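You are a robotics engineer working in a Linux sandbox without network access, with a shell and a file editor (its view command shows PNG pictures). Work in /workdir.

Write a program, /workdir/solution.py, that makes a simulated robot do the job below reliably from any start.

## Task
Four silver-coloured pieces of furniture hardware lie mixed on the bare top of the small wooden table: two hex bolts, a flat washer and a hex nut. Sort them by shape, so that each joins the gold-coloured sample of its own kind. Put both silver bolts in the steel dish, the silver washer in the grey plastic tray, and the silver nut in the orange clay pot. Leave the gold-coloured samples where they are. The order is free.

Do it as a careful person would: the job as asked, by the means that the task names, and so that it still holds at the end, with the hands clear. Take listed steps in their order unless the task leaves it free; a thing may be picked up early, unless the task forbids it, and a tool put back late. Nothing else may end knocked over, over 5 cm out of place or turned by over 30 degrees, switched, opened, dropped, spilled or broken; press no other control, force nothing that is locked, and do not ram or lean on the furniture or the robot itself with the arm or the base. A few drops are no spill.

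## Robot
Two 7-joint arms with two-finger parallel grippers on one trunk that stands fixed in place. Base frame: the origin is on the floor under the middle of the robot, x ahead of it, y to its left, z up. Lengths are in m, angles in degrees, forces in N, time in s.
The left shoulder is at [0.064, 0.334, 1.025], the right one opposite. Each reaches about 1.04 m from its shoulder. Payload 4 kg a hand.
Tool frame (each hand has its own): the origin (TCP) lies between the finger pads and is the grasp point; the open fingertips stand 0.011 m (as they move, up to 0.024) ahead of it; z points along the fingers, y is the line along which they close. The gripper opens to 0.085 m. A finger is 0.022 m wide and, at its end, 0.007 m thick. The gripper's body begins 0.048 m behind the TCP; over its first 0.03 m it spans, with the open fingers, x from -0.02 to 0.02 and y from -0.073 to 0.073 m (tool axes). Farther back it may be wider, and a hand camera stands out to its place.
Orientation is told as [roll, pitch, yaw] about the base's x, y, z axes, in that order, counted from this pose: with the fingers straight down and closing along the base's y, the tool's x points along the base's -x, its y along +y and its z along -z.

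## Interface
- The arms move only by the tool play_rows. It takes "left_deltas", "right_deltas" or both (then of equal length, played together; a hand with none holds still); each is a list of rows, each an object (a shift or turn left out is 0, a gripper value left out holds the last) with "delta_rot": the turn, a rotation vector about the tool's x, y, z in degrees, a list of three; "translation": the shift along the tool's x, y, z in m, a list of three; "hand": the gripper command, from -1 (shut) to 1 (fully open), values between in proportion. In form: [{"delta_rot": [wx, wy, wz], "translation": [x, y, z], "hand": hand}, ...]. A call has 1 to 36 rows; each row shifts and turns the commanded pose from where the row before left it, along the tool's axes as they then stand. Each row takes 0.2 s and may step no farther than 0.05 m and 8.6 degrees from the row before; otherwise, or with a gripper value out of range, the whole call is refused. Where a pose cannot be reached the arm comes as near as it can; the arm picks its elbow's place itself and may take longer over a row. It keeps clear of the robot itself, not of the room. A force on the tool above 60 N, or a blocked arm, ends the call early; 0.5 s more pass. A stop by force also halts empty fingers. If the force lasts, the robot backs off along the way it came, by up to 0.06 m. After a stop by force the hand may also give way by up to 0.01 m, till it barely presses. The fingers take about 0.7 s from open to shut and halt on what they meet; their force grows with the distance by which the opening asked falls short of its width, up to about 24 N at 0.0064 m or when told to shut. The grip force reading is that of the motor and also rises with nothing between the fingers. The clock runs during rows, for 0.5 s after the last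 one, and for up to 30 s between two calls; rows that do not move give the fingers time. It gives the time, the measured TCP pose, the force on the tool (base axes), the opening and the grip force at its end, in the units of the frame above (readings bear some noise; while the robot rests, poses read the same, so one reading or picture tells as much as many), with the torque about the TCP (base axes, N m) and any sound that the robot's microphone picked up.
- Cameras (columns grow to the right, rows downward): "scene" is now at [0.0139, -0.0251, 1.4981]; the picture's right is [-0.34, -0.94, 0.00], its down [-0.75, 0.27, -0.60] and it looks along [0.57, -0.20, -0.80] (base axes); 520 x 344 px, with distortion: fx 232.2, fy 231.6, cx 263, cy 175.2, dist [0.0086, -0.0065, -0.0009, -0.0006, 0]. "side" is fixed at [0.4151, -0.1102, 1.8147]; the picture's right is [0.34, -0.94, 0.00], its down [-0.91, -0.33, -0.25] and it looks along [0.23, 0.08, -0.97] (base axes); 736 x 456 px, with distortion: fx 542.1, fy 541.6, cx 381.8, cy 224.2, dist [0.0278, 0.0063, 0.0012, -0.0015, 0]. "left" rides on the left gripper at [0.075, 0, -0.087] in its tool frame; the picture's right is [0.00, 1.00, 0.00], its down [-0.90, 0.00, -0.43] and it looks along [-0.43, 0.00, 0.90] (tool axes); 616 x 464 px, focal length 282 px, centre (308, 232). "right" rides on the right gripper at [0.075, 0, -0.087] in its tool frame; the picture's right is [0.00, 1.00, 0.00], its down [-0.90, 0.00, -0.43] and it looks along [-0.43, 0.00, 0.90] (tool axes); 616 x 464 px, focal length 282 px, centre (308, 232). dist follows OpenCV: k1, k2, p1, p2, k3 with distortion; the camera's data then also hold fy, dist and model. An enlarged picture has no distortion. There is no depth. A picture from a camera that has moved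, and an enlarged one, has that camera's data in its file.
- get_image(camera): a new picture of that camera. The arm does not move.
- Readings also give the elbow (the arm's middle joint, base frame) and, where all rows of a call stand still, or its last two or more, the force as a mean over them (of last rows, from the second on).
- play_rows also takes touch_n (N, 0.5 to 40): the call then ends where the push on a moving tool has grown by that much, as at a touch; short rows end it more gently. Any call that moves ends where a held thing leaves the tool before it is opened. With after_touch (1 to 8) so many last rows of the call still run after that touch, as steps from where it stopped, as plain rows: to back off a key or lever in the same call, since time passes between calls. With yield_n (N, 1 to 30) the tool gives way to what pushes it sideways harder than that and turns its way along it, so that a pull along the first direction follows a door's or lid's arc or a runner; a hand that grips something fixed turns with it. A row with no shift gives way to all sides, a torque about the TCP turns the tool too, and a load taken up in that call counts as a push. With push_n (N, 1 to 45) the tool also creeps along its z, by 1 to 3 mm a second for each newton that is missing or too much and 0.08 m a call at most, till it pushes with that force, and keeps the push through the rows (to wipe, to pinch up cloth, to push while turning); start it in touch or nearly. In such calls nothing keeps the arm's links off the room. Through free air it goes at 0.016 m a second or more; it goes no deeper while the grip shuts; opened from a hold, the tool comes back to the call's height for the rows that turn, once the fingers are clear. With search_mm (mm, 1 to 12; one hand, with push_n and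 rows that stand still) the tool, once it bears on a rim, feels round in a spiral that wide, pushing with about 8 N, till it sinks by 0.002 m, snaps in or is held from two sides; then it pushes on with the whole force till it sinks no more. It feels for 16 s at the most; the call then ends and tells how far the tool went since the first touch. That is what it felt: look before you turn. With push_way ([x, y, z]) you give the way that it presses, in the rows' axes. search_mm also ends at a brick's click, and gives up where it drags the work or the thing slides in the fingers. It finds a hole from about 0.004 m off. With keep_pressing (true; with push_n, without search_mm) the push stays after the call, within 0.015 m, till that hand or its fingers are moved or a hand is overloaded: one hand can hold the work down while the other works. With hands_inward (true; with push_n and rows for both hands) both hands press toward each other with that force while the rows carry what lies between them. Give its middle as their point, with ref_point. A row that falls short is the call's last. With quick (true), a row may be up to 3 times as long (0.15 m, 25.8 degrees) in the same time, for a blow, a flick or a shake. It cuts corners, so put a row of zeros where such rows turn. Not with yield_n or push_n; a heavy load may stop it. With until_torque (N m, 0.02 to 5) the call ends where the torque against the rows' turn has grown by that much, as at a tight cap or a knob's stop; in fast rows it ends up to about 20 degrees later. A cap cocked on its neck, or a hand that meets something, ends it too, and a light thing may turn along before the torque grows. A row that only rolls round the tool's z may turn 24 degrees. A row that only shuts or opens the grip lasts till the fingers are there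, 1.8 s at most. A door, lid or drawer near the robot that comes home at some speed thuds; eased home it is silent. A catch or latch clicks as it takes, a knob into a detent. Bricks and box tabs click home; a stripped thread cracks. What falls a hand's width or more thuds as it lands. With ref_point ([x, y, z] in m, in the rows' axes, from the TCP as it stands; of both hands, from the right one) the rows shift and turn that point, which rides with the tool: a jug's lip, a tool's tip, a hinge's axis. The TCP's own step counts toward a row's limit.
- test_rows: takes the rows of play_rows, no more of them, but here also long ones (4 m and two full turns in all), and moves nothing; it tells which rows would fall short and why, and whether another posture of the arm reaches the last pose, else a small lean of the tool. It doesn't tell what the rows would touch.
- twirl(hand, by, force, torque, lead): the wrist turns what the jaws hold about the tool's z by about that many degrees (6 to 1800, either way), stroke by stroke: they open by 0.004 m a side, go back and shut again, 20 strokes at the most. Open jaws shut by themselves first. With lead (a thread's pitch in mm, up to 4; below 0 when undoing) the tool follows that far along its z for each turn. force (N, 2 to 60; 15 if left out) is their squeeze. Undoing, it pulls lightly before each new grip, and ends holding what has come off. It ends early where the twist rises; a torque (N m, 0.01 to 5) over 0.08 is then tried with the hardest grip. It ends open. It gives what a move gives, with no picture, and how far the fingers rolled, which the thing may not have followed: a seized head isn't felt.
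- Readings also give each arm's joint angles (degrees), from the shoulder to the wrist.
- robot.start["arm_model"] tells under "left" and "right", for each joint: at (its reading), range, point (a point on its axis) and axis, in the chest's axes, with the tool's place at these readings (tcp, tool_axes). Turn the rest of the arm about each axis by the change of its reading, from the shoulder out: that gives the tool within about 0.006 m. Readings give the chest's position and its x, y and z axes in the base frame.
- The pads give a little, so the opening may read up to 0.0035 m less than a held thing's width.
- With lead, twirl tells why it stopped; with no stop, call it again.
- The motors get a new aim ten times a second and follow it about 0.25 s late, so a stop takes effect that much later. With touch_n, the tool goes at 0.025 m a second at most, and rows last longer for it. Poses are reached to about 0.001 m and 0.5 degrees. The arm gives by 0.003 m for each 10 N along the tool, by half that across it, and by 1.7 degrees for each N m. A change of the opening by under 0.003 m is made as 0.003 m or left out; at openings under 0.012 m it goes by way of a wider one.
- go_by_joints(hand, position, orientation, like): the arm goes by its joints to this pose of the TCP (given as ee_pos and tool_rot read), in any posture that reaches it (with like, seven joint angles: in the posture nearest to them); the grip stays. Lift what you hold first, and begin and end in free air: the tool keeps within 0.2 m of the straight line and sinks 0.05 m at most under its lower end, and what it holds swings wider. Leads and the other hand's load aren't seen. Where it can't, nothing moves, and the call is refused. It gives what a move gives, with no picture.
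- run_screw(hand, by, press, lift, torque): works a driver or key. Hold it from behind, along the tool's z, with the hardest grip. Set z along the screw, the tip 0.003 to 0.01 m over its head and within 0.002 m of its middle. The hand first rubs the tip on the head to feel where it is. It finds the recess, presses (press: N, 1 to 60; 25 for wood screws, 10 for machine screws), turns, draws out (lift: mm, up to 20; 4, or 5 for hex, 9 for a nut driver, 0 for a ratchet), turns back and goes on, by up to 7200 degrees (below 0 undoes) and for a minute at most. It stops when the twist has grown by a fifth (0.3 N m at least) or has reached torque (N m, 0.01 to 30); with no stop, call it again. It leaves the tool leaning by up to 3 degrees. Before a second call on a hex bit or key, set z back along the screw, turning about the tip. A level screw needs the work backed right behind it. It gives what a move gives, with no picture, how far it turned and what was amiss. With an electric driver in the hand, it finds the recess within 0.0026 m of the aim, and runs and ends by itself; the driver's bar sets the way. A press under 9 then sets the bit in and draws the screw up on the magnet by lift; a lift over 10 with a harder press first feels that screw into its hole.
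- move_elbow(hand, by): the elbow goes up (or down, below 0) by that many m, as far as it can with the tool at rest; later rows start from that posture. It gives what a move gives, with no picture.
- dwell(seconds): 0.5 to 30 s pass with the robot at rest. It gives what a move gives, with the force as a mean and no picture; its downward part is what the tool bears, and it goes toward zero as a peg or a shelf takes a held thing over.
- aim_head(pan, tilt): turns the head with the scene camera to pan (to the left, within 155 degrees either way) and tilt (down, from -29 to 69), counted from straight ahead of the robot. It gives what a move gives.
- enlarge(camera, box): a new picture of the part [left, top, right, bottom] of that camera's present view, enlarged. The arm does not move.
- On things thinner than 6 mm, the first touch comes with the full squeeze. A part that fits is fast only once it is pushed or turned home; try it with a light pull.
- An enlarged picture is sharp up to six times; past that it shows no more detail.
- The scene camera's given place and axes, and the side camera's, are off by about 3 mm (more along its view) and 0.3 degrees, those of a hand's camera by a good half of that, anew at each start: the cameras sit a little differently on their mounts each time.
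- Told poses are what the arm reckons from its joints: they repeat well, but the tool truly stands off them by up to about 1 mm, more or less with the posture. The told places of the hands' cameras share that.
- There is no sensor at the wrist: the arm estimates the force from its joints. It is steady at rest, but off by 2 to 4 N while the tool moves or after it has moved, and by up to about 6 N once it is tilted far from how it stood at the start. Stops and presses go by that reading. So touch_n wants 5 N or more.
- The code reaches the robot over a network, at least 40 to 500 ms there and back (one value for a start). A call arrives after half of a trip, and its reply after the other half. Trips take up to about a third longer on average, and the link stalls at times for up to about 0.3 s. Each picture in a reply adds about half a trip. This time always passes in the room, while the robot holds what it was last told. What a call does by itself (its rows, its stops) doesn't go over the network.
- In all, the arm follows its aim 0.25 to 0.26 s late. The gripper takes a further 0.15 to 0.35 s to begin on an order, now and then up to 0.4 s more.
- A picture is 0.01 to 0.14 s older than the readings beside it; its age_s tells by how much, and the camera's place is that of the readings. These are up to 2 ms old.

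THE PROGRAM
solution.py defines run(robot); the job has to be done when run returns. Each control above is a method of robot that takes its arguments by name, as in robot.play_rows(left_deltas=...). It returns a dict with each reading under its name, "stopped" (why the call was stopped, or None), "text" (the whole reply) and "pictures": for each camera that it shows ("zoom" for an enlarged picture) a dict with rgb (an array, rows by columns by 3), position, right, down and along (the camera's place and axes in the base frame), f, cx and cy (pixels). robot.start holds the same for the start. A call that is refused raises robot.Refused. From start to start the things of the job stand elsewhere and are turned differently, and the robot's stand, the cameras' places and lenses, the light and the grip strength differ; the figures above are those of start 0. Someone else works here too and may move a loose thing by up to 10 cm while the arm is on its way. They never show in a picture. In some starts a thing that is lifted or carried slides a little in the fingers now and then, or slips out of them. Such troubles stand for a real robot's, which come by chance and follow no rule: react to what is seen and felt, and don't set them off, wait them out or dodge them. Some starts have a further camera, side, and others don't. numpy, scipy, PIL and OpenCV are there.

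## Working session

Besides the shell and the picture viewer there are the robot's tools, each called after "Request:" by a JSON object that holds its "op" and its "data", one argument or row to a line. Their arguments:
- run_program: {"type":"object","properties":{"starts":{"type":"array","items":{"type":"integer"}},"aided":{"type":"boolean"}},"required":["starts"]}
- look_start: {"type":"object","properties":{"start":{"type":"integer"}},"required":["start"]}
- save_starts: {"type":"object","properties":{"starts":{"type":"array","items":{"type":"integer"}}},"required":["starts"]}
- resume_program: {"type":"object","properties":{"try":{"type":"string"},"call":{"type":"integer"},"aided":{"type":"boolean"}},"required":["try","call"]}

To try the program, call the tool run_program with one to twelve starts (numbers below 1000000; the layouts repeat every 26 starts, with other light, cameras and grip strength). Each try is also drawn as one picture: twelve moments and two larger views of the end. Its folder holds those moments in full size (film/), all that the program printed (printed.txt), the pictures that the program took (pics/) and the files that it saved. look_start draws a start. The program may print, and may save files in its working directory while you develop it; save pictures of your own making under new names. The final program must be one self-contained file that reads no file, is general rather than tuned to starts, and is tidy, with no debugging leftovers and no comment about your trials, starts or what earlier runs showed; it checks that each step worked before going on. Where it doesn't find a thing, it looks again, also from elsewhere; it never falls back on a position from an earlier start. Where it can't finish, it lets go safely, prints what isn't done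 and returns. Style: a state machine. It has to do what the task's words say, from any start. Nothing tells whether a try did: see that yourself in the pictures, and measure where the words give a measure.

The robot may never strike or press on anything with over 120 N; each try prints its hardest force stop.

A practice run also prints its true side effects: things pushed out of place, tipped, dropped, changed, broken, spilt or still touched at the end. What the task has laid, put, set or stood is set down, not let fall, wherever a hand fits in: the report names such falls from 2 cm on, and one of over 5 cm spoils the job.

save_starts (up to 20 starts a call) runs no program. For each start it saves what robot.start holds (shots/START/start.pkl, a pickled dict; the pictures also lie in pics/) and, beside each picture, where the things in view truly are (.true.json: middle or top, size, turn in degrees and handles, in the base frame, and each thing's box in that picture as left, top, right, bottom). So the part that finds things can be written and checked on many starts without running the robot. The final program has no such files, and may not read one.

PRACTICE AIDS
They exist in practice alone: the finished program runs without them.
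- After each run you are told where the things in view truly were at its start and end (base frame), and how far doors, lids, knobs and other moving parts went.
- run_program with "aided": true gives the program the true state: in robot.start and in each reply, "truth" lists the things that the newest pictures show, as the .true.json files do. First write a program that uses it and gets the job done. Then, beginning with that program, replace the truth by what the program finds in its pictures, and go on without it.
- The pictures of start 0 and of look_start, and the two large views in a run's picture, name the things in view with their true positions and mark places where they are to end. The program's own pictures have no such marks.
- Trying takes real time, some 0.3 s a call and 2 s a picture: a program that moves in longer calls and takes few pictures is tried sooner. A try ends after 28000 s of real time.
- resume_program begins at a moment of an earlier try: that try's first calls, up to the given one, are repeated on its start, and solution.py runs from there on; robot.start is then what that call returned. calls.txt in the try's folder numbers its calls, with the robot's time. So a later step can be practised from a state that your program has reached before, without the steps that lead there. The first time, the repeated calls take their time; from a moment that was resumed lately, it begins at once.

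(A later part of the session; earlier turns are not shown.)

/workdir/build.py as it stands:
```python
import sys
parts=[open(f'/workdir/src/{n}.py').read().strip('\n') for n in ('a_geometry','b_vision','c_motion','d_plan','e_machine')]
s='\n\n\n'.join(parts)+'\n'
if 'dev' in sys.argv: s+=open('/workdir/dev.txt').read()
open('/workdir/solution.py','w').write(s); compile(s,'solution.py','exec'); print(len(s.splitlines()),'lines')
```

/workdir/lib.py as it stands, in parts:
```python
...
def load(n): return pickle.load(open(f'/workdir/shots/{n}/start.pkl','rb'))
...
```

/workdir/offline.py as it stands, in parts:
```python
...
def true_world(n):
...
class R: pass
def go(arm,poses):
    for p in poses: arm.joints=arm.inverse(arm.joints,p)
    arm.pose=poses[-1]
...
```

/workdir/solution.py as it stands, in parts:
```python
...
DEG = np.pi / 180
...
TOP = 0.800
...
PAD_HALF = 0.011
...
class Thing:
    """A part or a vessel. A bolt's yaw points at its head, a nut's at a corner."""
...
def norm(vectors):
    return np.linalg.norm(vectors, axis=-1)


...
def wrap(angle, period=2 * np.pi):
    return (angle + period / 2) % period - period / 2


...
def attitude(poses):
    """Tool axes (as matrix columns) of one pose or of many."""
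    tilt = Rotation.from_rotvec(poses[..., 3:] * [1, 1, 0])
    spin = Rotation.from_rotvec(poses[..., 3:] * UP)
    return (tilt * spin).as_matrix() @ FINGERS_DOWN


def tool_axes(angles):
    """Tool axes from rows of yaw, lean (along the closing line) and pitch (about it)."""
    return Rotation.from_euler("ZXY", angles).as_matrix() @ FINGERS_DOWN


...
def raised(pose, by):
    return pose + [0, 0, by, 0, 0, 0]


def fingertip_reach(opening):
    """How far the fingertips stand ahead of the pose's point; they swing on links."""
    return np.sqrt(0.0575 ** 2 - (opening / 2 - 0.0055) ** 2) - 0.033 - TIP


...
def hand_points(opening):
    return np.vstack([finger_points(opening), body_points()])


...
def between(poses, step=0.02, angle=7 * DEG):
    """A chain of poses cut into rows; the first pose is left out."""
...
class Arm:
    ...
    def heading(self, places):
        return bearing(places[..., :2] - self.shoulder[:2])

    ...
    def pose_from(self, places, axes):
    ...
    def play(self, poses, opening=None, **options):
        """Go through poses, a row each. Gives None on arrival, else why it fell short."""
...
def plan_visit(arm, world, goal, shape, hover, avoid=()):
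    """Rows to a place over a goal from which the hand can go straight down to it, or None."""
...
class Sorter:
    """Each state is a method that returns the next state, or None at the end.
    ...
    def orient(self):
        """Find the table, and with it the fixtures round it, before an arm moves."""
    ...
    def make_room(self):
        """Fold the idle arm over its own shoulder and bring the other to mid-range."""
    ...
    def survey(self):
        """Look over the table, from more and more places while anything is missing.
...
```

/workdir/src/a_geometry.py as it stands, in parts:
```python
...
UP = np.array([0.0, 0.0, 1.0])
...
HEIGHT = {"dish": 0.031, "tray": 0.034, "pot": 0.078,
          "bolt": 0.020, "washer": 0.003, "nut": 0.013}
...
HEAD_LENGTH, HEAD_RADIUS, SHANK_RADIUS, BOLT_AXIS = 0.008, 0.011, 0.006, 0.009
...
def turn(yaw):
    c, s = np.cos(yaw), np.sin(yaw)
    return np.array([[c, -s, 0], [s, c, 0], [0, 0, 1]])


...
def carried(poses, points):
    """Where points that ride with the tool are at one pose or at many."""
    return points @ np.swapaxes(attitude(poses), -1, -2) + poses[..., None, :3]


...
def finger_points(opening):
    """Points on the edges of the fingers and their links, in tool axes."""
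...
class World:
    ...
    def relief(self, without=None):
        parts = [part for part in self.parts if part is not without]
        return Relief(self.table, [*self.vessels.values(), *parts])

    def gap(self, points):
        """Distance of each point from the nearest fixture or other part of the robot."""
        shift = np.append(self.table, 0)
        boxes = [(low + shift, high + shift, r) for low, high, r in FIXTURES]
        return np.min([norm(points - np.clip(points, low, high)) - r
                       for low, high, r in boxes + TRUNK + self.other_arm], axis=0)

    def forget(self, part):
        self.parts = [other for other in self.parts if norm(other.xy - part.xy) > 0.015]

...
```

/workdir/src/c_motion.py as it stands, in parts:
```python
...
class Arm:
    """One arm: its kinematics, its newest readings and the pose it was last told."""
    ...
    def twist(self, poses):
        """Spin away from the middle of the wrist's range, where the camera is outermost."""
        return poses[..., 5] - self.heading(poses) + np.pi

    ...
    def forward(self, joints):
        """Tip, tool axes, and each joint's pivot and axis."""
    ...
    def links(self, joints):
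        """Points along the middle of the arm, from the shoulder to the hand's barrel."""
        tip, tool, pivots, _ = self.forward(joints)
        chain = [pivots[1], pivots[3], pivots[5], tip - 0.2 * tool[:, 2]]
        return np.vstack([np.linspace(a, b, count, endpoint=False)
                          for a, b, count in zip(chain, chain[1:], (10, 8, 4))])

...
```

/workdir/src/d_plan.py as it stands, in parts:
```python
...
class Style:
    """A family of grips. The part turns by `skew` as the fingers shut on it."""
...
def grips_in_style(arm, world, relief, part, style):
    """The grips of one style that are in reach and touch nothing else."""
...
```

View /workdir/v/a.png

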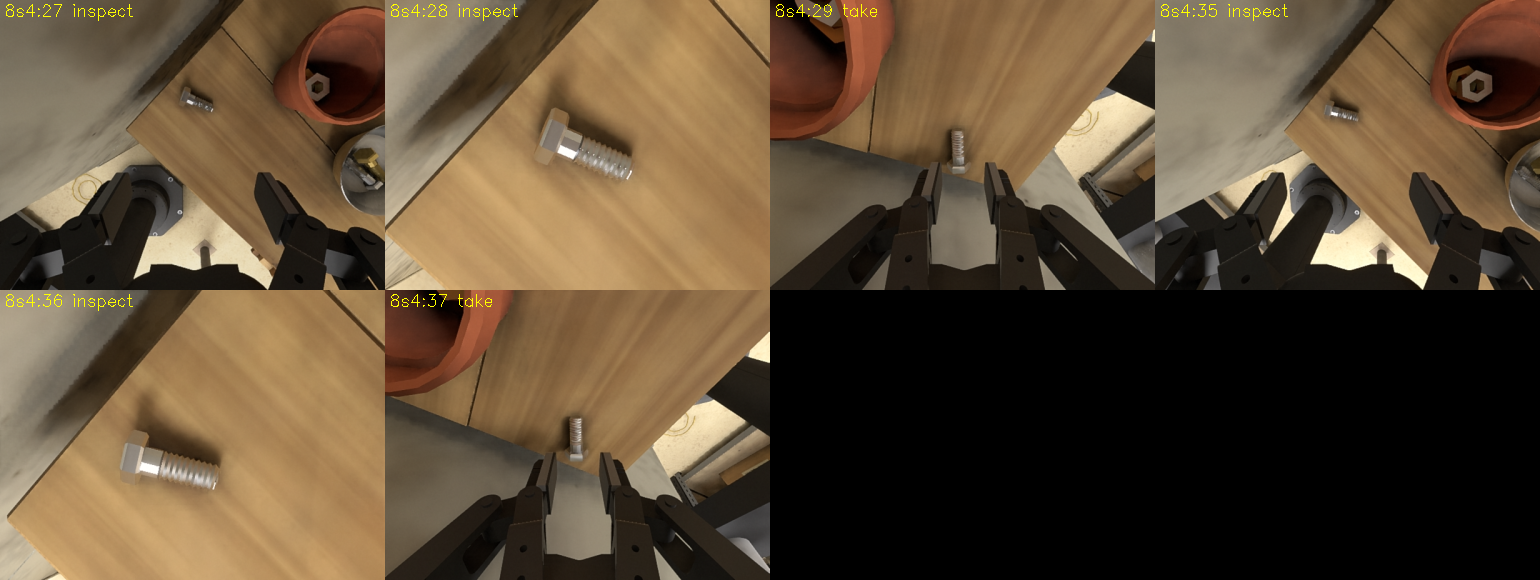

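```bash
cd /workdir
cp -r src src_bak2 && cat > mkexp.py <<'E'
import sys,subprocess
subprocess.run(['python3','build.py'])
open('solution.py','a').write('\n'+open('exp_base.py').read()+'\n'+open(sys.argv[1]).read())
compile(open('solution.py').read(),'s','exec')
E
cat > exp_base.py <<'E'
NAMES={'hex bolt':'bolt','hex nut':'nut','flat washer':'washer'}
def true_part(s,kind,near):
    best=None
    for cam in ('right','scene'):
        for t in s.robot.get_image(camera=cam)['truth']:
            if NAMES.get(t['name'])==kind and norm(np.array(t['centre'][:2])-near)<.1 and (best is None or norm(np.array(t['centre'][:2])-near)<norm(best.xy-near)):
                best=Thing(kind,np.array(t['centre'][:2]),(t['yaw']+180)*DEG,t['size'][0]); best.t=t
        if best: return best
def begin(robot):
    s=Sorter(robot); s.orient(); s.make_room(); s.survey(); return s
def goto(s,pose,opening,hover=.03):
    rows=plan_visit(s.arm,s.world,pose,hand_points(opening),hover)
    if rows is None: return False
    s.arm.play(rows,opening); return True
E
cat > exp1.py <<'E'
def run(robot):
    s=begin(robot); arm=s.arm
    near=[p for p in s.world.parts if p.kind=='washer'][0].xy; home=near.copy()
    for pitch,off,up in [(0,11,.2),(0,11,-.7),(10,7,.2),(10,7,-.7),(10,3,.2),(10,3,-.7),(10,1,-.7),(20,3,.2),(20,3,-.7),(20,1,.2),(20,1,-.7),(20,-1,-.7),(30,1,-.7),(30,-1,-.7),(20,1,-2)]:
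        w=true_part(s,'washer',near); near=w.xy
        yaw=arm.heading(w.xy)+np.pi; p=pitch*DEG
        axes=tool_axes(np.array([yaw,0,p]))
        low=axes@np.array([[PAD_HALF,0,fingertip_reach(.05)],[-PAD_HALF,0,fingertip_reach(.05)]]).T
        k=int(np.argmin(low[2])); corner=low[:,k]; inward=(low[:,1-k]-corner)*[1,1,0]; inward/=norm(inward)
        pose=arm.pose_from(np.append(w.xy,TOP+.003)-corner-inward*off/1000,axes)
        if not goto(s,pose,.05): print('no way'); continue
        arm.play(between([arm.pose,pose],.004))
        st=arm.play(between([arm.pose,raised(arm.pose,-.014)],.001),touch_n=6)
        zt=arm.measured[2]+corner[2]; lean=np.degrees(np.arcsin(attitude(arm.measured)[2,1]))
        growth=(fingertip_reach(.04)-fingertip_reach(arm.opening))*np.cos(p)
        arm.play([raised(arm.pose,arm.measured[2]-arm.pose[2]+growth+up/1000)]); z0=arm.measured[2]; at=arm.pose.copy()
        arm.play([arm.pose],0.0); o1=arm.opening; z1=arm.measured[2]
        o2=0; tilt=None
        if o1>.03:
            a=raised(at,.012); b=a+[-.03,0,0,0,0,0]; c=a.copy(); c[:2]+=home-w.xy
            arm.play(between([arm.pose,a,b,c],.02)); o2=arm.opening; near=home
            t=true_part(s,'washer',near); tilt=t and (t.t['tilt'],t.t['foot_top_z'])
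            arm.play(between([arm.pose,raised(c,-.009)],.004))
        arm.play([arm.pose]*3,.055); arm.play(between([arm.pose,raised(arm.pose,.04)]))
        print(f'pitch {pitch} off {off} up {up}: touch z {zt:.4f} lean {lean:.1f} rise {1000*(z1-z0):.1f} op {o1:.4f} {o2:.4f} {tilt}')
E
python3 mkexp.py exp1.py
```

```text
1533 lines
```

Request:
{"op": "run_program", "data": {
  "starts": [1],
  "aided": true
}}

```text
start 1: the program ran to its end; ended at 335 s after 191 calls; force stops 0; side effects: none; picture: runs/009_start1/film.png
truly, at the start (base frame, m): hex bolt middle [0.53, 0.044, 0.81], turned -107.0 degrees; steel parts dish middle [0.78, -0.057, 0.816], turned -90.0 degrees; hex bolt middle [0.764, -0.36, 0.808], turned 179.0 degrees; flat washer middle [0.666, -0.28, 0.801], turned -5.0 degrees; mini paint tray middle [0.81, -0.267, 0.817], turned -90.0 degrees; hex nut middle [0.651, -0.111, 0.806], turned 46.0 degrees; clay pot middle [0.78, 0.083, 0.839], turned -90.0 degrees; furnace service switch middle [0.262, 0.315, 0.865], turned to 25.0 degrees (shut -25.0, open 25.0)
truly, at the end (base frame, m): hex bolt middle [0.53, 0.044, 0.81], turned -107.0 degrees; steel parts dish middle [0.78, -0.057, 0.816], turned -90.0 degrees; hex bolt middle [0.764, -0.36, 0.808], turned 179.0 degrees; flat washer middle [0.666, -0.281, 0.801], turned -1.0 degrees; mini paint tray middle [0.81, -0.267, 0.817], turned -90.0 degrees; hex nut middle [0.651, -0.111, 0.806], turned 46.0 degrees; clay pot middle [0.78, 0.083, 0.839], turned -90.0 degrees; flat washer middle [0.85, -0.267, 0.804], turned -90.0 degrees; hex bolt middle [0.78, -0.057, 0.814], turned -90.0 degrees; hex nut middle [0.78, 0.083, 0.811], turned -90.0 degrees
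truly, parts that move: furnace service switch turns from -25 (shut) to 25 (open) degrees: 25 at the start, 25 to 25 on the way, 25 at the end
pitch 0 off 11 up 0.2: touch z 0.7999 lean 0.0 rise 1.6 op 0.0000 0.0000 None
pitch 0 off 11 up -0.7: touch z 0.7996 lean -0.0 rise 0.7 op 0.0397 0.0397 (0, [0.811, 0.814])
pitch 10 off 7 up 0.2: touch z 0.7996 lean 0.0 rise 4.2 op 0.0000 0.0000 None
pitch 10 off 7 up -0.7: touch z 0.7996 lean -0.0 rise 4.4 op 0.0000 0.0000 None
pitch 10 off 3 up 0.2: touch z 0.7997 lean -0.1 rise 4.8 op 0.0000 0.0000 None
pitch 10 off 3 up -0.7: touch z 0.7995 lean -0.1 rise 4.6 op 0.0000 0.0000 None
pitch 10 off 1 up -0.7: touch z 0.8000 lean -0.1 rise 4.9 op 0.0000 0.0000 None
pitch 20 off 3 up 0.2: touch z 0.7996 lean 0.1 rise 4.0 op 0.0000 0.0000 None
pitch 20 off 3 up -0.7: touch z 0.7996 lean -0.0 rise 1.9 op 0.0399 0.0399 (0, [0.811, 0.814])
pitch 20 off 1 up 0.2: touch z 0.7998 lean 0.0 rise 0.7 op 0.0399 0.0399 (0, [0.811, 0.815])
pitch 20 off 1 up -0.7: touch z 0.7997 lean 0.0 rise 1.6 op 0.0397 0.0397 (0, [0.811, 0.814])
pitch 20 off -1 up -0.7: touch z 0.7997 lean 0.0 rise 0.8 op 0.0393 0.0393 (0, [0.811, 0.814])
pitch 30 off 1 up -0.7: touch z 0.8000 lean -0.0 rise 1.9 op 0.0389 0.0384 (2, [0.81, 0.814])
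pitch 30 off -1 up -0.7: touch z 0.7997 lean 0.0 rise 1.5 op 0.0389 0.0389 (0, [0.811, 0.814])
pitch 20 off 1 up -2: touch z 0.7996 lean 0.0 rise 2.0 op 0.0384 0.0380 (1, [0.809, 0.813])
```

```bash
cd /workdir
cat > exp1.py <<'E'
def run(robot):
    s=begin(robot); arm=s.arm
    near=[p for p in s.world.parts if p.kind=='washer'][0].xy; home=near.copy()
    rng=np.random.default_rng(int(near[0]*1e4))
    trials=[(p,o,-.5,c) for p,o in [(0,11),(5,5),(10,3),(10,0),(15,0),(22,0),(22,2),(22,-2),(35,0)] for c in (0,36)]
    for i in rng.permutation(len(trials)):
        pitch,off,up,close=trials[i]
        w=true_part(s,'washer',near); near=w.xy
        yaw=arm.heading(w.xy)+np.pi+rng.uniform(-.3,.3); p=pitch*DEG
        axes=tool_axes(np.array([yaw,0,p]))
        low=axes@np.array([[PAD_HALF,0,fingertip_reach(.05)],[-PAD_HALF,0,fingertip_reach(.05)]]).T
        k=int(np.argmin(low[2])); corner=low[:,k]; inward=(low[:,1-k]-corner)*[1,1,0]; inward/=norm(inward)
        pose=arm.pose_from(np.append(w.xy,TOP+.003)-corner-inward*off/1000,axes)
        if not goto(s,pose,.05): print('no way'); continue
        arm.play(between([arm.pose,pose],.004))
        st=arm.play(between([arm.pose,raised(arm.pose,-.014)],.001),touch_n=6)
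        zt=arm.measured[2]+corner[2]
        growth=(fingertip_reach(.04)-fingertip_reach(arm.opening))*np.cos(p)
        arm.play([raised(arm.pose,arm.measured[2]-arm.pose[2]+growth+up/1000)]); z0=arm.measured[2]; at=arm.pose.copy()
        arm.play([arm.pose],close/1000); o1=arm.opening; z1=arm.measured[2]
        o2=0; tilt=None
        t=true_part(s,'washer',near); d=t and np.round([(t.xy-w.xy)@inward[:2]*1000,(t.xy-w.xy)@axes[:2,1]*1000])
        if o1>.03:
            a=raised(at,.012); b=a+[-.03,0,0,0,0,0]; c=a.copy(); c[:2]+=home-w.xy
            arm.play(between([arm.pose,a,b,c],.02)); o2=arm.opening
            t=true_part(s,'washer',near); tilt=t and (t.t['tilt'],t.t['foot_top_z'][0]); near=t.xy if t else home
            arm.play(between([arm.pose,raised(c,-.009)],.004))
        arm.play([arm.pose]*3,.055); arm.play(between([arm.pose,raised(arm.pose,.04)]))
        print(f'p{pitch} off{off} c{close} rel{wrap(w.yaw-yaw,36*DEG)/DEG:.0f} h{1000*(z0+corner[2]-zt):.1f} rise {1000*(z1-z0):.1f} d{d} op {o1*1000:.1f} {o2*1000:.1f} {tilt}')
E
python3 mkexp.py exp1.py
```

```text
1533 lines
```

Request:
{"op": "run_program", "data": {
  "starts": [1,7],
  "aided": true
}}

```text
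start 1: the program ran to its end; ended at 413 s after 248 calls; force stops 0; side effects: none; picture: runs/010_start1/film.png
truly, at the start (base frame, m): hex bolt middle [0.53, 0.044, 0.81], turned -107.0 degrees; steel parts dish middle [0.78, -0.057, 0.816], turned -90.0 degrees; hex bolt middle [0.764, -0.36, 0.808], turned 179.0 degrees; flat washer middle [0.666, -0.28, 0.801], turned -5.0 degrees; mini paint tray middle [0.81, -0.267, 0.817], turned -90.0 degrees; hex nut middle [0.651, -0.111, 0.806], turned 46.0 degrees; clay pot middle [0.78, 0.083, 0.839], turned -90.0 degrees; furnace service switch middle [0.262, 0.315, 0.865], turned to 25.0 degrees (shut -25.0, open 25.0)
truly, at the end (base frame, m): hex bolt middle [0.53, 0.044, 0.81], turned -107.0 degrees; steel parts dish middle [0.78, -0.057, 0.816], turned -90.0 degrees; hex bolt middle [0.764, -0.36, 0.808], turned 179.0 degrees; flat washer middle [0.666, -0.281, 0.801], turned 9.0 degrees; mini paint tray middle [0.81, -0.267, 0.817], turned -90.0 degrees; hex nut middle [0.651, -0.111, 0.806], turned 46.0 degrees; clay pot middle [0.78, 0.083, 0.839], turned -90.0 degrees; flat washer middle [0.85, -0.267, 0.804], turned -90.0 degrees; hex bolt middle [0.78, -0.057, 0.814], turned -90.0 degrees; hex nut middle [0.78, 0.083, 0.811], turned -90.0 degrees
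truly, parts that move: furnace service switch turns from -25 (shut) to 25 (open) degrees: 25 at the start, 25 to 25 on the way, 25 at the end
p10 off3 c36 rel17 h1.2 rise 0.9 d[0. 0.] op 39.9 39.9 (1, 0.81)
p15 off0 c36 rel10 h1.1 rise 0.6 d[0. 0.] op 39.3 39.3 (0, 0.811)
p5 off5 c0 rel10 h1.2 rise 4.7 d[ 1. -7.] op 0.0 0.0 None
p10 off0 c0 rel-9 h0.8 rise 1.1 d[-1. -0.] op 38.9 38.9 (0, 0.812)
p10 off3 c0 rel18 h1.1 rise 0.8 d[ 0. -1.] op 39.9 39.9 (1, 0.811)
p35 off0 c0 rel-8 h0.0 rise 1.5 d[ 0. -1.] op 38.4 38.4 (0, 0.81)
p0 off11 c0 rel5 h1.3 rise 1.0 d[-1. -0.] op 38.4 38.4 (0, 0.81)
p35 off0 c36 rel15 h0.0 rise 1.5 d[0. 0.] op 39.9 39.9 (0, 0.811)
p22 off-2 c36 rel-7 h1.1 rise 0.8 d[0. 0.] op 38.4 38.4 (0, 0.811)
p22 off-2 c0 rel-12 h1.2 rise 0.7 d[ 0. -1.] op 38.9 38.9 (0, 0.811)
p22 off0 c36 rel-13 h0.9 rise 0.7 d[0. 0.] op 39.3 39.3 (0, 0.811)
p22 off2 c0 rel-13 h1.1 rise 4.3 d[ 3. 13.] op 0.0 0.0 None
p0 off11 c36 rel-12 h1.0 rise 1.0 d[0. 0.] op 39.7 39.7 (0, 0.811)
p10 off0 c36 rel-8 h1.0 rise 1.0 d[-1. -1.] op 38.9 38.9 (0, 0.811)
p15 off0 c0 rel0 h1.1 rise 0.9 d[0. 0.] op 38.0 38.0 (0, 0.811)
p5 off5 c36 rel16 h1.0 rise 0.9 d[0. 0.] op 39.9 39.9 (0, 0.811)
p22 off2 c36 rel-18 h0.9 rise 0.8 d[0. 0.] op 39.9 39.9 (0, 0.812)
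p22 off0 c0 rel-12 h1.0 rise 0.6 d[0. 0.] op 39.3 39.3 (0, 0.811)

start 7: the program ran to its end; ended at 337 s after 237 calls; force stops 0; side effects: none; picture: runs/010_start7/film.png
truly, at the start (base frame, m): hex bolt middle [0.646, 0.044, 0.81], turned 8.0 degrees; steel parts dish middle [0.749, -0.08, 0.816], turned -90.0 degrees; hex bolt middle [0.548, 0.052, 0.808], turned -135.0 degrees; flat washer middle [0.569, -0.157, 0.801], turned 99.0 degrees; mini paint tray middle [0.779, -0.29, 0.817], turned -90.0 degrees; hex nut middle [0.684, -0.191, 0.806], turned -129.0 degrees; clay pot middle [0.749, 0.06, 0.839], turned -90.0 degrees; furnace service switch middle [0.262, 0.265, 0.865], turned to 25.0 degrees (shut -25.0, open 25.0); hex nut middle [0.749, 0.06, 0.811], turned -90.0 degrees; furnace mode dial middle [0.3, 0.41, 0.86], turned to 0.0 degrees (shut 0.0, open 120.0); hex bolt middle [0.749, -0.08, 0.814], turned -90.0 degrees
truly, at the end (base frame, m): hex bolt middle [0.646, 0.044, 0.81], turned 8.0 degrees; steel parts dish middle [0.749, -0.08, 0.816], turned -90.0 degrees; hex bolt middle [0.548, 0.052, 0.808], turned -135.0 degrees; flat washer middle [0.567, -0.157, 0.801], turned 89.0 degrees; mini paint tray middle [0.779, -0.29, 0.817], turned -90.0 degrees; hex nut middle [0.684, -0.191, 0.806], turned -129.0 degrees; clay pot middle [0.749, 0.06, 0.839], turned -90.0 degrees; hex bolt middle [0.749, -0.08, 0.814], turned -90.0 degrees; hex nut middle [0.749, 0.06, 0.811], turned -90.0 degrees; flat washer middle [0.819, -0.29, 0.804], turned -90.0 degrees
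truly, parts that move: furnace service switch turns from -25 (shut) to 25 (open) degrees: 25 at the start, 25 to 25 on the way, 25 at the end; furnace mode dial turns from 0 (shut) to 120 (open) degrees: 0 at the start, 0 to 0 on the way, 0 at the end; gas alarm test key slides from 0 (shut) to 4 (open) mm: -0 at the start, -0 to -0 on the way, -0 at the end
p22 off0 c0 rel-13 h0.0 rise 1.7 d[0. 0.] op 39.2 39.2 (0, 0.811)
p5 off5 c0 rel-10 h1.1 rise 4.7 d[ 3. 12.] op 0.0 0.0 None
p5 off5 c36 rel-14 h1.2 rise 0.8 d[0. 0.] op 40.0 40.0 (0, 0.811)
p22 off-2 c36 rel-3 h1.0 rise 0.8 d[0. 0.] op 38.0 38.0 (0, 0.811)
p35 off0 c0 rel7 h0.9 rise 0.6 d[-0.  1.] op 38.4 38.4 (0, 0.811)
p15 off0 c36 rel-13 h1.3 rise 0.6 d[ 0. -1.] op 39.2 39.2 (0, 0.811)
p22 off2 c36 rel8 h1.2 rise 1.3 d[0. 0.] op 38.4 38.4 (2, 0.81)
p0 off11 c0 rel8 h1.0 rise 0.6 d[0. 0.] op 39.2 39.2 (0, 0.811)
p10 off3 c36 rel16 h1.3 rise 0.5 d[0. 0.] op 40.0 40.0 (0, 0.811)
p35 off0 c36 rel9 h0.0 rise 1.6 d[0. 0.] op 38.8 38.8 (0, 0.811)
p15 off0 c0 rel-7 h1.1 rise 1.0 d[0. 0.] op 38.8 38.8 (0, 0.811)
p22 off-2 c0 rel3 h1.0 rise 1.1 d[1. 0.] op 38.0 38.0 (0, 0.811)
p0 off11 c36 rel7 h1.2 rise 0.6 d[0. 1.] op 39.2 39.2 (0, 0.811)
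p10 off0 c36 rel-14 h0.8 rise 1.1 d[-5. -0.] op 35.6 35.6 (0, 0.811)
p22 off0 c36 rel-15 h0.8 rise 0.9 d[-8.  1.] op 35.6 35.2 (0, 0.8)
p22 off2 c0 rel-2 h0.9 rise 0.8 d[1. 1.] op 38.0 38.0 (0, 0.811)
p10 off0 c0 rel7 h1.1 rise 0.8 d[-0.  1.] op 38.4 38.4 (0, 0.811)
p10 off3 c0 rel-2 h1.5 rise 0.6 d[-0.  1.] op 38.0 38.0 (0, 0.811)
```

```bash
cd /workdir
cat > exp2.py <<'E'
def bolts(s):
    arm=s.arm; rng=np.random.default_rng(1)
    homes=[p.xy.copy() for p in s.world.parts if p.kind=='bolt']
    s.world.parts=[p for p in s.world.parts if p.kind!='bolt']
    for home in homes:
      near=home
      for pitch,h,two in [(p,h,t) for p,h in [(0,1),(0,4),(10,2.5),(-10,2.5),(30,1),(-30,1)] for t in (0,1)]:
        w=true_part(s,'bolt',near); near=w.xy
        st=Style((0,180),(0,),np.array([pitch]),.012,.032,BOLT_AXIS,h/1000,w.length/2-.024)
        gs=sorted(grips_in_style(arm,s.world,s.world.relief(),w,st),key=lambda g:g.cost)
        if not gs or not goto(s,gs[0].pose,.032): print('no way'); continue
        g=gs[0]; arm.play(between([arm.pose,g.pose],.006)); z0=arm.measured[2]
        if two: arm.play([arm.pose],.007)
        arm.play([arm.pose],0.); o1=arm.opening; z1=arm.measured[2]; o2=0; tilt=None
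        if o1>.004:
            a=raised(g.pose,.015); b=a+[-.02,0,0,0,0,0]; c=a.copy(); c[:2]+=home-w.xy
            arm.play(between([arm.pose,a,b,c],.02)); o2=arm.opening
            t=true_part(s,'bolt',near); tilt=t and (t.t['tilt'],t.t['foot_top_z'][0]); near=t.xy if t else home
            arm.play(between([arm.pose,raised(c,-.014)],.005))
        arm.play([arm.pose]*3,.03); arm.play(between([arm.pose,raised(arm.pose,.04)]))
        print(f'L{w.length*1000:.0f} y{wrap(g.angles[0]-w.yaw)/DEG:.0f} p{pitch} h{h} two{two} dz{1000*(z0-g.pose[2]):.1f} rise {1000*(z1-z0):.1f} op {o1*1000:.1f} {o2*1000:.1f} {tilt}')
def drags(s):
    arm=s.arm
    for part in [p for p in s.world.parts if p.xy[1]>-.33]:
      near=part.xy; s.world.forget(part); sign=1
      for lean,pitch,way in [(0,0,0),(0,0,0),(30,0,0),(30,0,0),(30,0,90),(30,0,90),(0,30,90),(0,30,90)]:
        w=true_part(s,part.kind,near); near=w.xy
        axis=w.yaw if part.kind=='bolt' else 90*DEG
        poses=arm.pose_from(np.array([np.append(w.xy,TOP)]*2),tool_axes(np.array([[axis+a*DEG,lean*DEG,pitch*DEG] for a in (90,-90)])))
        pose=poses[np.argmin(np.abs(arm.twist(poses)))]
        pts=finger_points(0.)@attitude(pose).T; low=pts[pts[:,2]<pts[:,2].min()+.0005].mean(0)
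        pose[:3]+=-low+UP*(HEIGHT[part.kind]+.002)
        if not goto(s,pose,0.,.02): print('no way'); continue
        arm.play(between([arm.pose,pose],.006))
        arm.play(between([arm.pose,raised(arm.pose,-.02)],.002),touch_n=6); z=arm.measured[2]+low[2]
        d=turn(wrap(axis,np.pi)+way*DEG)[:,0]*.03*sign; sign=-sign
        rows=between([arm.pose,arm.pose+np.append(d,[0,0,0])],.005)
        arm.play(rows); F=s.robot.dwell(seconds=.5)['right_ft_force']
        arm.play(between([arm.pose,raised(arm.pose,.05)]))
        t=true_part(s,part.kind,near)
        print(part.kind,lean,pitch,f'z{z:.4f}',(d[:2]*1000).round(),((t.xy-w.xy)*1000).round(),'dyaw',round(wrap(t.yaw-w.yaw)/DEG),'F',np.round(F))
def run(robot):
    s=begin(robot)
    (drags if s.world.table[1]>-.1 else bolts)(s)
E
python3 mkexp.py exp2.py
```

```text
1533 lines
```

Request:
{"op": "run_program", "data": {
  "starts": [1,7],
  "aided": true
}}

```text
start 1: the program ran to its end; ended at 281 s after 164 calls; force stops 0; side effects: none; picture: runs/011_start1/film.png
truly, at the start (base frame, m): hex bolt middle [0.53, 0.044, 0.81], turned -107.0 degrees; steel parts dish middle [0.78, -0.057, 0.816], turned -90.0 degrees; hex bolt middle [0.764, -0.36, 0.808], turned 179.0 degrees; flat washer middle [0.666, -0.28, 0.801], turned -5.0 degrees; mini paint tray middle [0.81, -0.267, 0.817], turned -90.0 degrees; hex nut middle [0.651, -0.111, 0.806], turned 46.0 degrees; clay pot middle [0.78, 0.083, 0.839], turned -90.0 degrees; furnace service switch middle [0.262, 0.315, 0.865], turned to 25.0 degrees (shut -25.0, open 25.0)
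truly, at the end (base frame, m): hex bolt middle [0.538, 0.069, 0.81], turned -107.0 degrees; steel parts dish middle [0.78, -0.057, 0.816], turned -90.0 degrees; hex bolt middle [0.764, -0.36, 0.808], turned 179.0 degrees; flat washer middle [0.653, -0.27, 0.801], turned -5.0 degrees; mini paint tray middle [0.811, -0.267, 0.817], turned -90.0 degrees; hex nut middle [0.633, -0.118, 0.806], turned 46.0 degrees; clay pot middle [0.78, 0.083, 0.839], turned -90.0 degrees; hex nut middle [0.78, 0.083, 0.811], turned -90.0 degrees; hex bolt middle [0.78, -0.057, 0.814], turned -90.0 degrees; furnace service switch middle [0.262, 0.315, 0.865], turned to 25.0 degrees (shut -25.0, open 25.0)
truly, parts that move: furnace service switch turns from -25 (shut) to 25 (open) degrees: 25 at the start, 25 to 25 on the way, 25 at the end
washer 0 0 z0.8027 [  0. -30.] [-1. -3.] dyaw 0 F [-2.  2.  0.]
washer 0 0 z0.8027 [-0. 30.] [-1. 12.] dyaw 0 F [-2. -3.  1.]
washer 30 0 z0.8011 [  0. -30.] [  1. -27.] dyaw 0 F [-1.  3.  1.]
washer 30 0 z0.8013 [-0. 30.] [ 1. 27.] dyaw 0 F [0. 1. 4.]
washer 30 0 z0.8010 [30.  0.] [29.  0.] dyaw 0 F [-4.  1.  3.]
washer 30 0 z0.8013 [-30.  -0.] [-28.  -1.] dyaw 0 F [2. 2. 1.]
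washer 0 30 z0.8026 [30.  0.] [5. 0.] dyaw 0 F [-2.  0.  2.]
washer 0 30 z0.8025 [-30.  -0.] [-19.   2.] dyaw 0 F [3. 0. 4.]
nut 0 0 z0.8121 [  0. -30.] [ 0. -8.] dyaw 0 F [-0.  2. -0.]
nut 0 0 z0.8122 [-0. 30.] [0. 1.] dyaw 0 F [-2.  0.  0.]
nut 30 0 z0.8107 [  0. -30.] [ 0. -1.] dyaw 0 F [ 2.  3. -1.]
nut 30 0 z0.8108 [-0. 30.] [0. 1.] dyaw 0 F [-2. -0.  2.]
nut 30 0 z0.8110 [30.  0.] [3. 0.] dyaw 0 F [-2.  2. -1.]
nut 30 0 z0.8107 [-30.  -0.] [-15.   0.] dyaw 0 F [1. 3. 1.]
nut 0 30 z0.8119 [30.  0.] [1. 0.] dyaw 0 F [-1.  1.  2.]
nut 0 30 z0.8120 [-30.  -0.] [-7.  0.] dyaw 0 F [0. 2. 2.]
bolt 0 0 z0.8128 [ 9. 29.] [ 8. 25.] dyaw 0 F [-2. -2.  3.]
bolt 0 0 z0.8129 [ -9. -29.] [ 0. -1.] dyaw 0 F [ 1.  2. -1.]
bolt 30 0 z0.8113 [ 9. 29.] [0. 1.] dyaw 0 F [-2.  2. -0.]
no way
no way
no way
no way
no way

start 7: the program ran to its end; ended at 273 s after 209 calls; force stops 0; side effects: none; picture: runs/011_start7/film.png
truly, at the start (base frame, m): hex bolt middle [0.646, 0.044, 0.81], turned 8.0 degrees; steel parts dish middle [0.749, -0.08, 0.816], turned -90.0 degrees; hex bolt middle [0.548, 0.052, 0.808], turned -135.0 degrees; flat washer middle [0.569, -0.157, 0.801], turned 99.0 degrees; mini paint tray middle [0.779, -0.29, 0.817], turned -90.0 degrees; hex nut middle [0.684, -0.191, 0.806], turned -129.0 degrees; clay pot middle [0.749, 0.06, 0.839], turned -90.0 degrees; furnace service switch middle [0.262, 0.265, 0.865], turned to 25.0 degrees (shut -25.0, open 25.0); hex nut middle [0.749, 0.06, 0.811], turned -90.0 degrees; furnace mode dial middle [0.3, 0.41, 0.86], turned to 0.0 degrees (shut 0.0, open 120.0); hex bolt middle [0.749, -0.08, 0.814], turned -90.0 degrees
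truly, at the end (base frame, m): hex bolt middle [0.643, 0.044, 0.81], turned 6.0 degrees; steel parts dish middle [0.749, -0.08, 0.816], turned -90.0 degrees; hex bolt middle [0.547, 0.053, 0.808], turned -128.0 degrees; flat washer middle [0.569, -0.157, 0.801], turned 99.0 degrees; mini paint tray middle [0.779, -0.29, 0.817], turned -90.0 degrees; hex nut middle [0.684, -0.191, 0.806], turned -129.0 degrees; clay pot middle [0.749, 0.06, 0.839], turned -90.0 degrees; hex nut middle [0.749, 0.06, 0.811], turned -90.0 degrees; hex bolt middle [0.749, -0.08, 0.814], turned -90.0 degrees; flat washer middle [0.819, -0.29, 0.804], turned -90.0 degrees; furnace service switch middle [0.262, 0.265, 0.865], turned to 25.0 degrees (shut -25.0, open 25.0)
truly, parts that move: furnace service switch turns from -25 (shut) to 25 (open) degrees: 25 at the start, 25 to 25 on the way, 25 at the end; furnace mode dial turns from 0 (shut) to 120 (open) degrees: 0 at the start, 0 to 0 on the way, 0 at the end; gas alarm test key slides from 0 (shut) to 4 (open) mm: -0 at the start, -0 to -0 on the way, -0 at the end
L51 y-180 p0 h1 two0 dz0.0 rise 0.0 op 8.0 8.0 (0, 0.815)
L51 y-180 p0 h1 two1 dz-0.5 rise 0.0 op 8.0 8.0 (1, 0.815)
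L51 y-180 p0 h4 two0 dz-0.3 rise 1.8 op 8.0 8.0 (7, 0.812)
L51 y-180 p0 h4 two1 dz-1.3 rise 3.8 op 6.8 0.0 (0, 0.8)
L51 y-180 p10 h2.5 two0 dz-0.7 rise 6.3 op 0.0 0.0 None
L51 y-180 p10 h2.5 two1 dz0.3 rise 1.1 op 7.2 0.4 (0, 0.8)
L51 y-180 p-10 h2.5 two0 dz-0.3 rise -0.1 op 8.0 8.0 (1, 0.815)
L51 y-180 p-10 h2.5 two1 dz-0.3 rise 0.4 op 8.0 8.0 (0, 0.814)
L51 y-180 p30 h1 two0 dz-0.1 rise -0.2 op 8.0 8.0 (0, 0.815)
L51 y-180 p30 h1 two1 dz0.2 rise 0.3 op 8.0 8.0 (0, 0.815)
no way
no way
L42 y0 p0 h1 two0 dz0.2 rise 0.9 op 9.6 9.6 (0, 0.815)
L42 y0 p0 h1 two1 dz0.2 rise 0.2 op 9.6 9.6 (0, 0.815)
L42 y0 p0 h4 two0 dz0.1 rise 1.6 op 9.6 9.6 (11, 0.811)
L42 y0 p0 h4 two1 dz-0.3 rise 1.6 op 9.6 9.6 (15, 0.811)
L42 y0 p10 h2.5 two0 dz-0.6 rise 1.0 op 10.0 10.0 (0, 0.814)
L42 y0 p10 h2.5 two1 dz-0.7 rise 1.5 op 10.0 10.0 (0, 0.814)
no way
no way
L42 y0 p30 h1 two0 dz0.8 rise -0.9 op 9.6 9.6 (4, 0.815)
L42 y0 p30 h1 two1 dz0.2 rise 0.5 op 10.0 10.0 (0, 0.815)
no way
no way
```

```bash
cd /workdir
sed -i 's/rows=between(\[arm.pose,arm.pose+np.append(d,\[0,0,0\])\],.005)/p0=raised(arm.pose,-.003); rows=between([arm.pose,p0,p0,p0+np.append(d,[0,0,0])],.005)/' exp2.py
sed -i 's/if not goto(s,pose,0.,.02): print/if not goto(s,pose,0.,.02) and lean: lean=-lean; pose=arm.pose_from(np.append(w.xy,TOP),attitude(pose)@Rotation.from_euler("x",-2*lean,degrees=True).as_matrix()); pts=finger_points(0.)@attitude(pose).T; low=pts[pts[:,2]<pts[:,2].min()+.0005].mean(0); pose[:3]+=-low+UP*(HEIGHT[part.kind]+.002)\n        if not goto(s,pose,0.,.02): print/' exp2.py
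sed -i 's/(drags if s.world.table\[1\]>-.1 else bolts)(s)/drags(s)/' exp2.py; python3 mkexp.py exp2.py
```

```text
1533 lines
```

Request:
{"op": "run_program", "data": {
  "starts": [7],
  "aided": true
}}

```text
start 7: the program ran to its end; ended at 386 s after 270 calls; force stops 0; side effects: none; picture: runs/012_start7/film.png
truly, at the start (base frame, m): hex bolt middle [0.646, 0.044, 0.81], turned 8.0 degrees; steel parts dish middle [0.749, -0.08, 0.816], turned -90.0 degrees; hex bolt middle [0.548, 0.052, 0.808], turned -135.0 degrees; flat washer middle [0.569, -0.157, 0.801], turned 99.0 degrees; mini paint tray middle [0.779, -0.29, 0.817], turned -90.0 degrees; hex nut middle [0.684, -0.191, 0.806], turned -129.0 degrees; clay pot middle [0.749, 0.06, 0.839], turned -90.0 degrees; furnace service switch middle [0.262, 0.265, 0.865], turned to 25.0 degrees (shut -25.0, open 25.0); hex nut middle [0.749, 0.06, 0.811], turned -90.0 degrees; furnace mode dial middle [0.3, 0.41, 0.86], turned to 0.0 degrees (shut 0.0, open 120.0); hex bolt middle [0.749, -0.08, 0.814], turned -90.0 degrees
truly, at the end (base frame, m): hex bolt middle [0.646, 0.044, 0.81], turned 8.0 degrees; steel parts dish middle [0.749, -0.08, 0.816], turned -90.0 degrees; hex bolt middle [0.549, 0.053, 0.808], turned -135.0 degrees; flat washer middle [0.571, -0.156, 0.801], turned 99.0 degrees; mini paint tray middle [0.779, -0.293, 0.817], turned -88.0 degrees; hex nut middle [0.687, -0.19, 0.806], turned -128.0 degrees; clay pot middle [0.749, 0.06, 0.839], turned -90.0 degrees; hex nut middle [0.749, 0.06, 0.811], turned -90.0 degrees; hex bolt middle [0.749, -0.08, 0.814], turned -90.0 degrees; furnace service switch middle [0.262, 0.265, 0.865], turned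 to 25.0 degrees (shut -25.0, open 25.0); furnace mode dial middle [0.3, 0.41, 0.86], turned to 0.0 degrees (shut 0.0, open 120.0)
truly, parts that move: furnace service switch turns from -25 (shut) to 25 (open) degrees: 25 at the start, 25 to 25 on the way, 25 at the end; furnace mode dial turns from 0 (shut) to 120 (open) degrees: 0 at the start, 0 to 0 on the way, 0 at the end; gas alarm test key slides from 0 (shut) to 4 (open) mm: -0 at the start, -0 to -0 on the way, -0 at the end
washer 0 0 z0.8025 [  0. -30.] [  0. -28.] dyaw 0 F [-0.  2.  5.]
washer 0 0 z0.8024 [-0. 30.] [ 1. 28.] dyaw 0 F [ 0. -4.  5.]
washer 30 0 z0.8007 [  0. -30.] [  1. -29.] dyaw 0 F [-2.  1.  4.]
washer 30 0 z0.8006 [-0. 30.] [ 0. 29.] dyaw 0 F [ 1. -4.  6.]
washer 30 0 z0.8007 [30.  0.] [29.  0.] dyaw 0 F [-5. -1.  4.]
washer 30 0 z0.8006 [-30.  -0.] [-30.   0.] dyaw 0 F [ 1. -1.  4.]
washer 0 30 z0.8023 [30.  0.] [30.  1.] dyaw 0 F [-4. -2.  4.]
washer 0 30 z0.8021 [-30.  -0.] [-29.   0.] dyaw 0 F [ 2. -1.  4.]
nut 0 0 z0.8121 [  0. -30.] [  0. -28.] dyaw 0 F [-2.  2.  4.]
nut 0 0 z0.8119 [-0. 30.] [ 0. 29.] dyaw 0 F [-0. -4.  4.]
nut 30 0 z0.8103 [  0. -30.] [  0. -29.] dyaw 0 F [-0.  0.  2.]
nut 30 0 z0.8102 [-0. 30.] [ 0. 29.] dyaw 0 F [-2. -4.  4.]
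nut 30 0 z0.8101 [30.  0.] [29.  0.] dyaw 0 F [-4. -2.  3.]
nut 30 0 z0.8102 [-30.  -0.] [-25.  -1.] dyaw 0 F [ 2. -1.  4.]
nut 0 30 z0.8118 [30.  0.] [29.  1.] dyaw 0 F [-2. -2.  3.]
nut 0 30 z0.8121 [-30.  -0.] [-30.   0.] dyaw 1 F [ 1. -2.  5.]
bolt 0 0 z0.8101 [21. 21.] [22. 22.] dyaw 0 F [-3. -2.  4.]
bolt 0 0 z0.8101 [-21. -21.] [-21. -21.] dyaw 0 F [1. 1. 3.]
bolt 30 0 z0.8205 [21. 21.] [0. 0.] dyaw 0 F [-3. -1.  0.]
bolt 30 0 z0.8195 [-21. -21.] [0. 0.] dyaw 0 F [-1. -0. -1.]
bolt 30 0 z0.8214 [-21.  21.] [0. 0.] dyaw 0 F [-2. -1. -1.]
no way
no way
no way
no way
no way
no way
no way
no way
no way
no way
no way
```

```bash
cd /workdir && cat > t1.py <<'E'
from offline import *
n=7; r=R(); r.start=load(n); arm=Arm(r,'right'); w=true_world(n)
print(np.degrees(arm.limits).round().tolist())
arm.joints=np.radians([20,5,0,90,0,80,0]); t,a,_,_=arm.forward(arm.joints); arm.pose=arm.pose_from(t,a)
b=[p for p in w.parts if p.kind=='bolt' and p.xy[0]<.6][0]
poses=arm.pose_from(np.array([np.append(b.xy,TOP+.025)]*2),tool_axes(np.array([[b.yaw+a*DEG,30*DEG,0] for a in (90,-90)])))
pose=poses[np.argmin(np.abs(arm.twist(poses)))]; print(pose, attitude(pose)[:,2], arm.twist(pose)/DEG)
P=plan_visit(arm,w,pose,hand_points(0.),.02); go(arm,P); print(np.degrees(arm.joints).round())
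for dz in (0,.05,.1):
    go(arm,between([arm.pose,raised(pose,dz)])); print(dz,np.degrees(arm.joints).round(), w.gap(carried(arm.pose,hand_points(0.))).min(), w.gap(arm.links(arm.joints)).min())
E
OMP_NUM_THREADS=1 python3 t1.py
```

```text
[[-175.0, 175.0], [-126.0, 126.0], [-175.0, 175.0], [2.0, 145.0], [-175.0, 175.0], [-117.0, 117.0], [-175.0, 175.0]]
[ 0.548       0.052       0.825      -0.37024024  0.37024024 -3.92699082] [-0.35355339 -0.35355339 -0.8660254 ] -83.03750918437845
[ 41.  72.  10.  15.  -6. 109. -82.]Traceback (most recent call last):
  File "/workdir/t1.py", line 10, in <module>
    go(arm,between([arm.pose,raised(pose,dz)])); print(dz,np.degrees(arm.joints).round(), w.gap(carried(arm.pose,hand_points(0.))).min(), w.gap(arm.links(arm.joints)).min())
    ~~^^^^^^^^^^^^^^^^^^^^^^^^^^^^^^^^^^^^^^^^^
  File "/workdir/offline.py", line 20, in go
    for p in poses: arm.joints=arm.inverse(arm.joints,p)
                               ~~~~~~~~~~~^^^^^^^^^^^^^^
  File "<string>", line 786, in inverse
  File "<string>", line 773, in forward
TypeError: unsupported operand type(s) for -: 'NoneType' and 'float'
```

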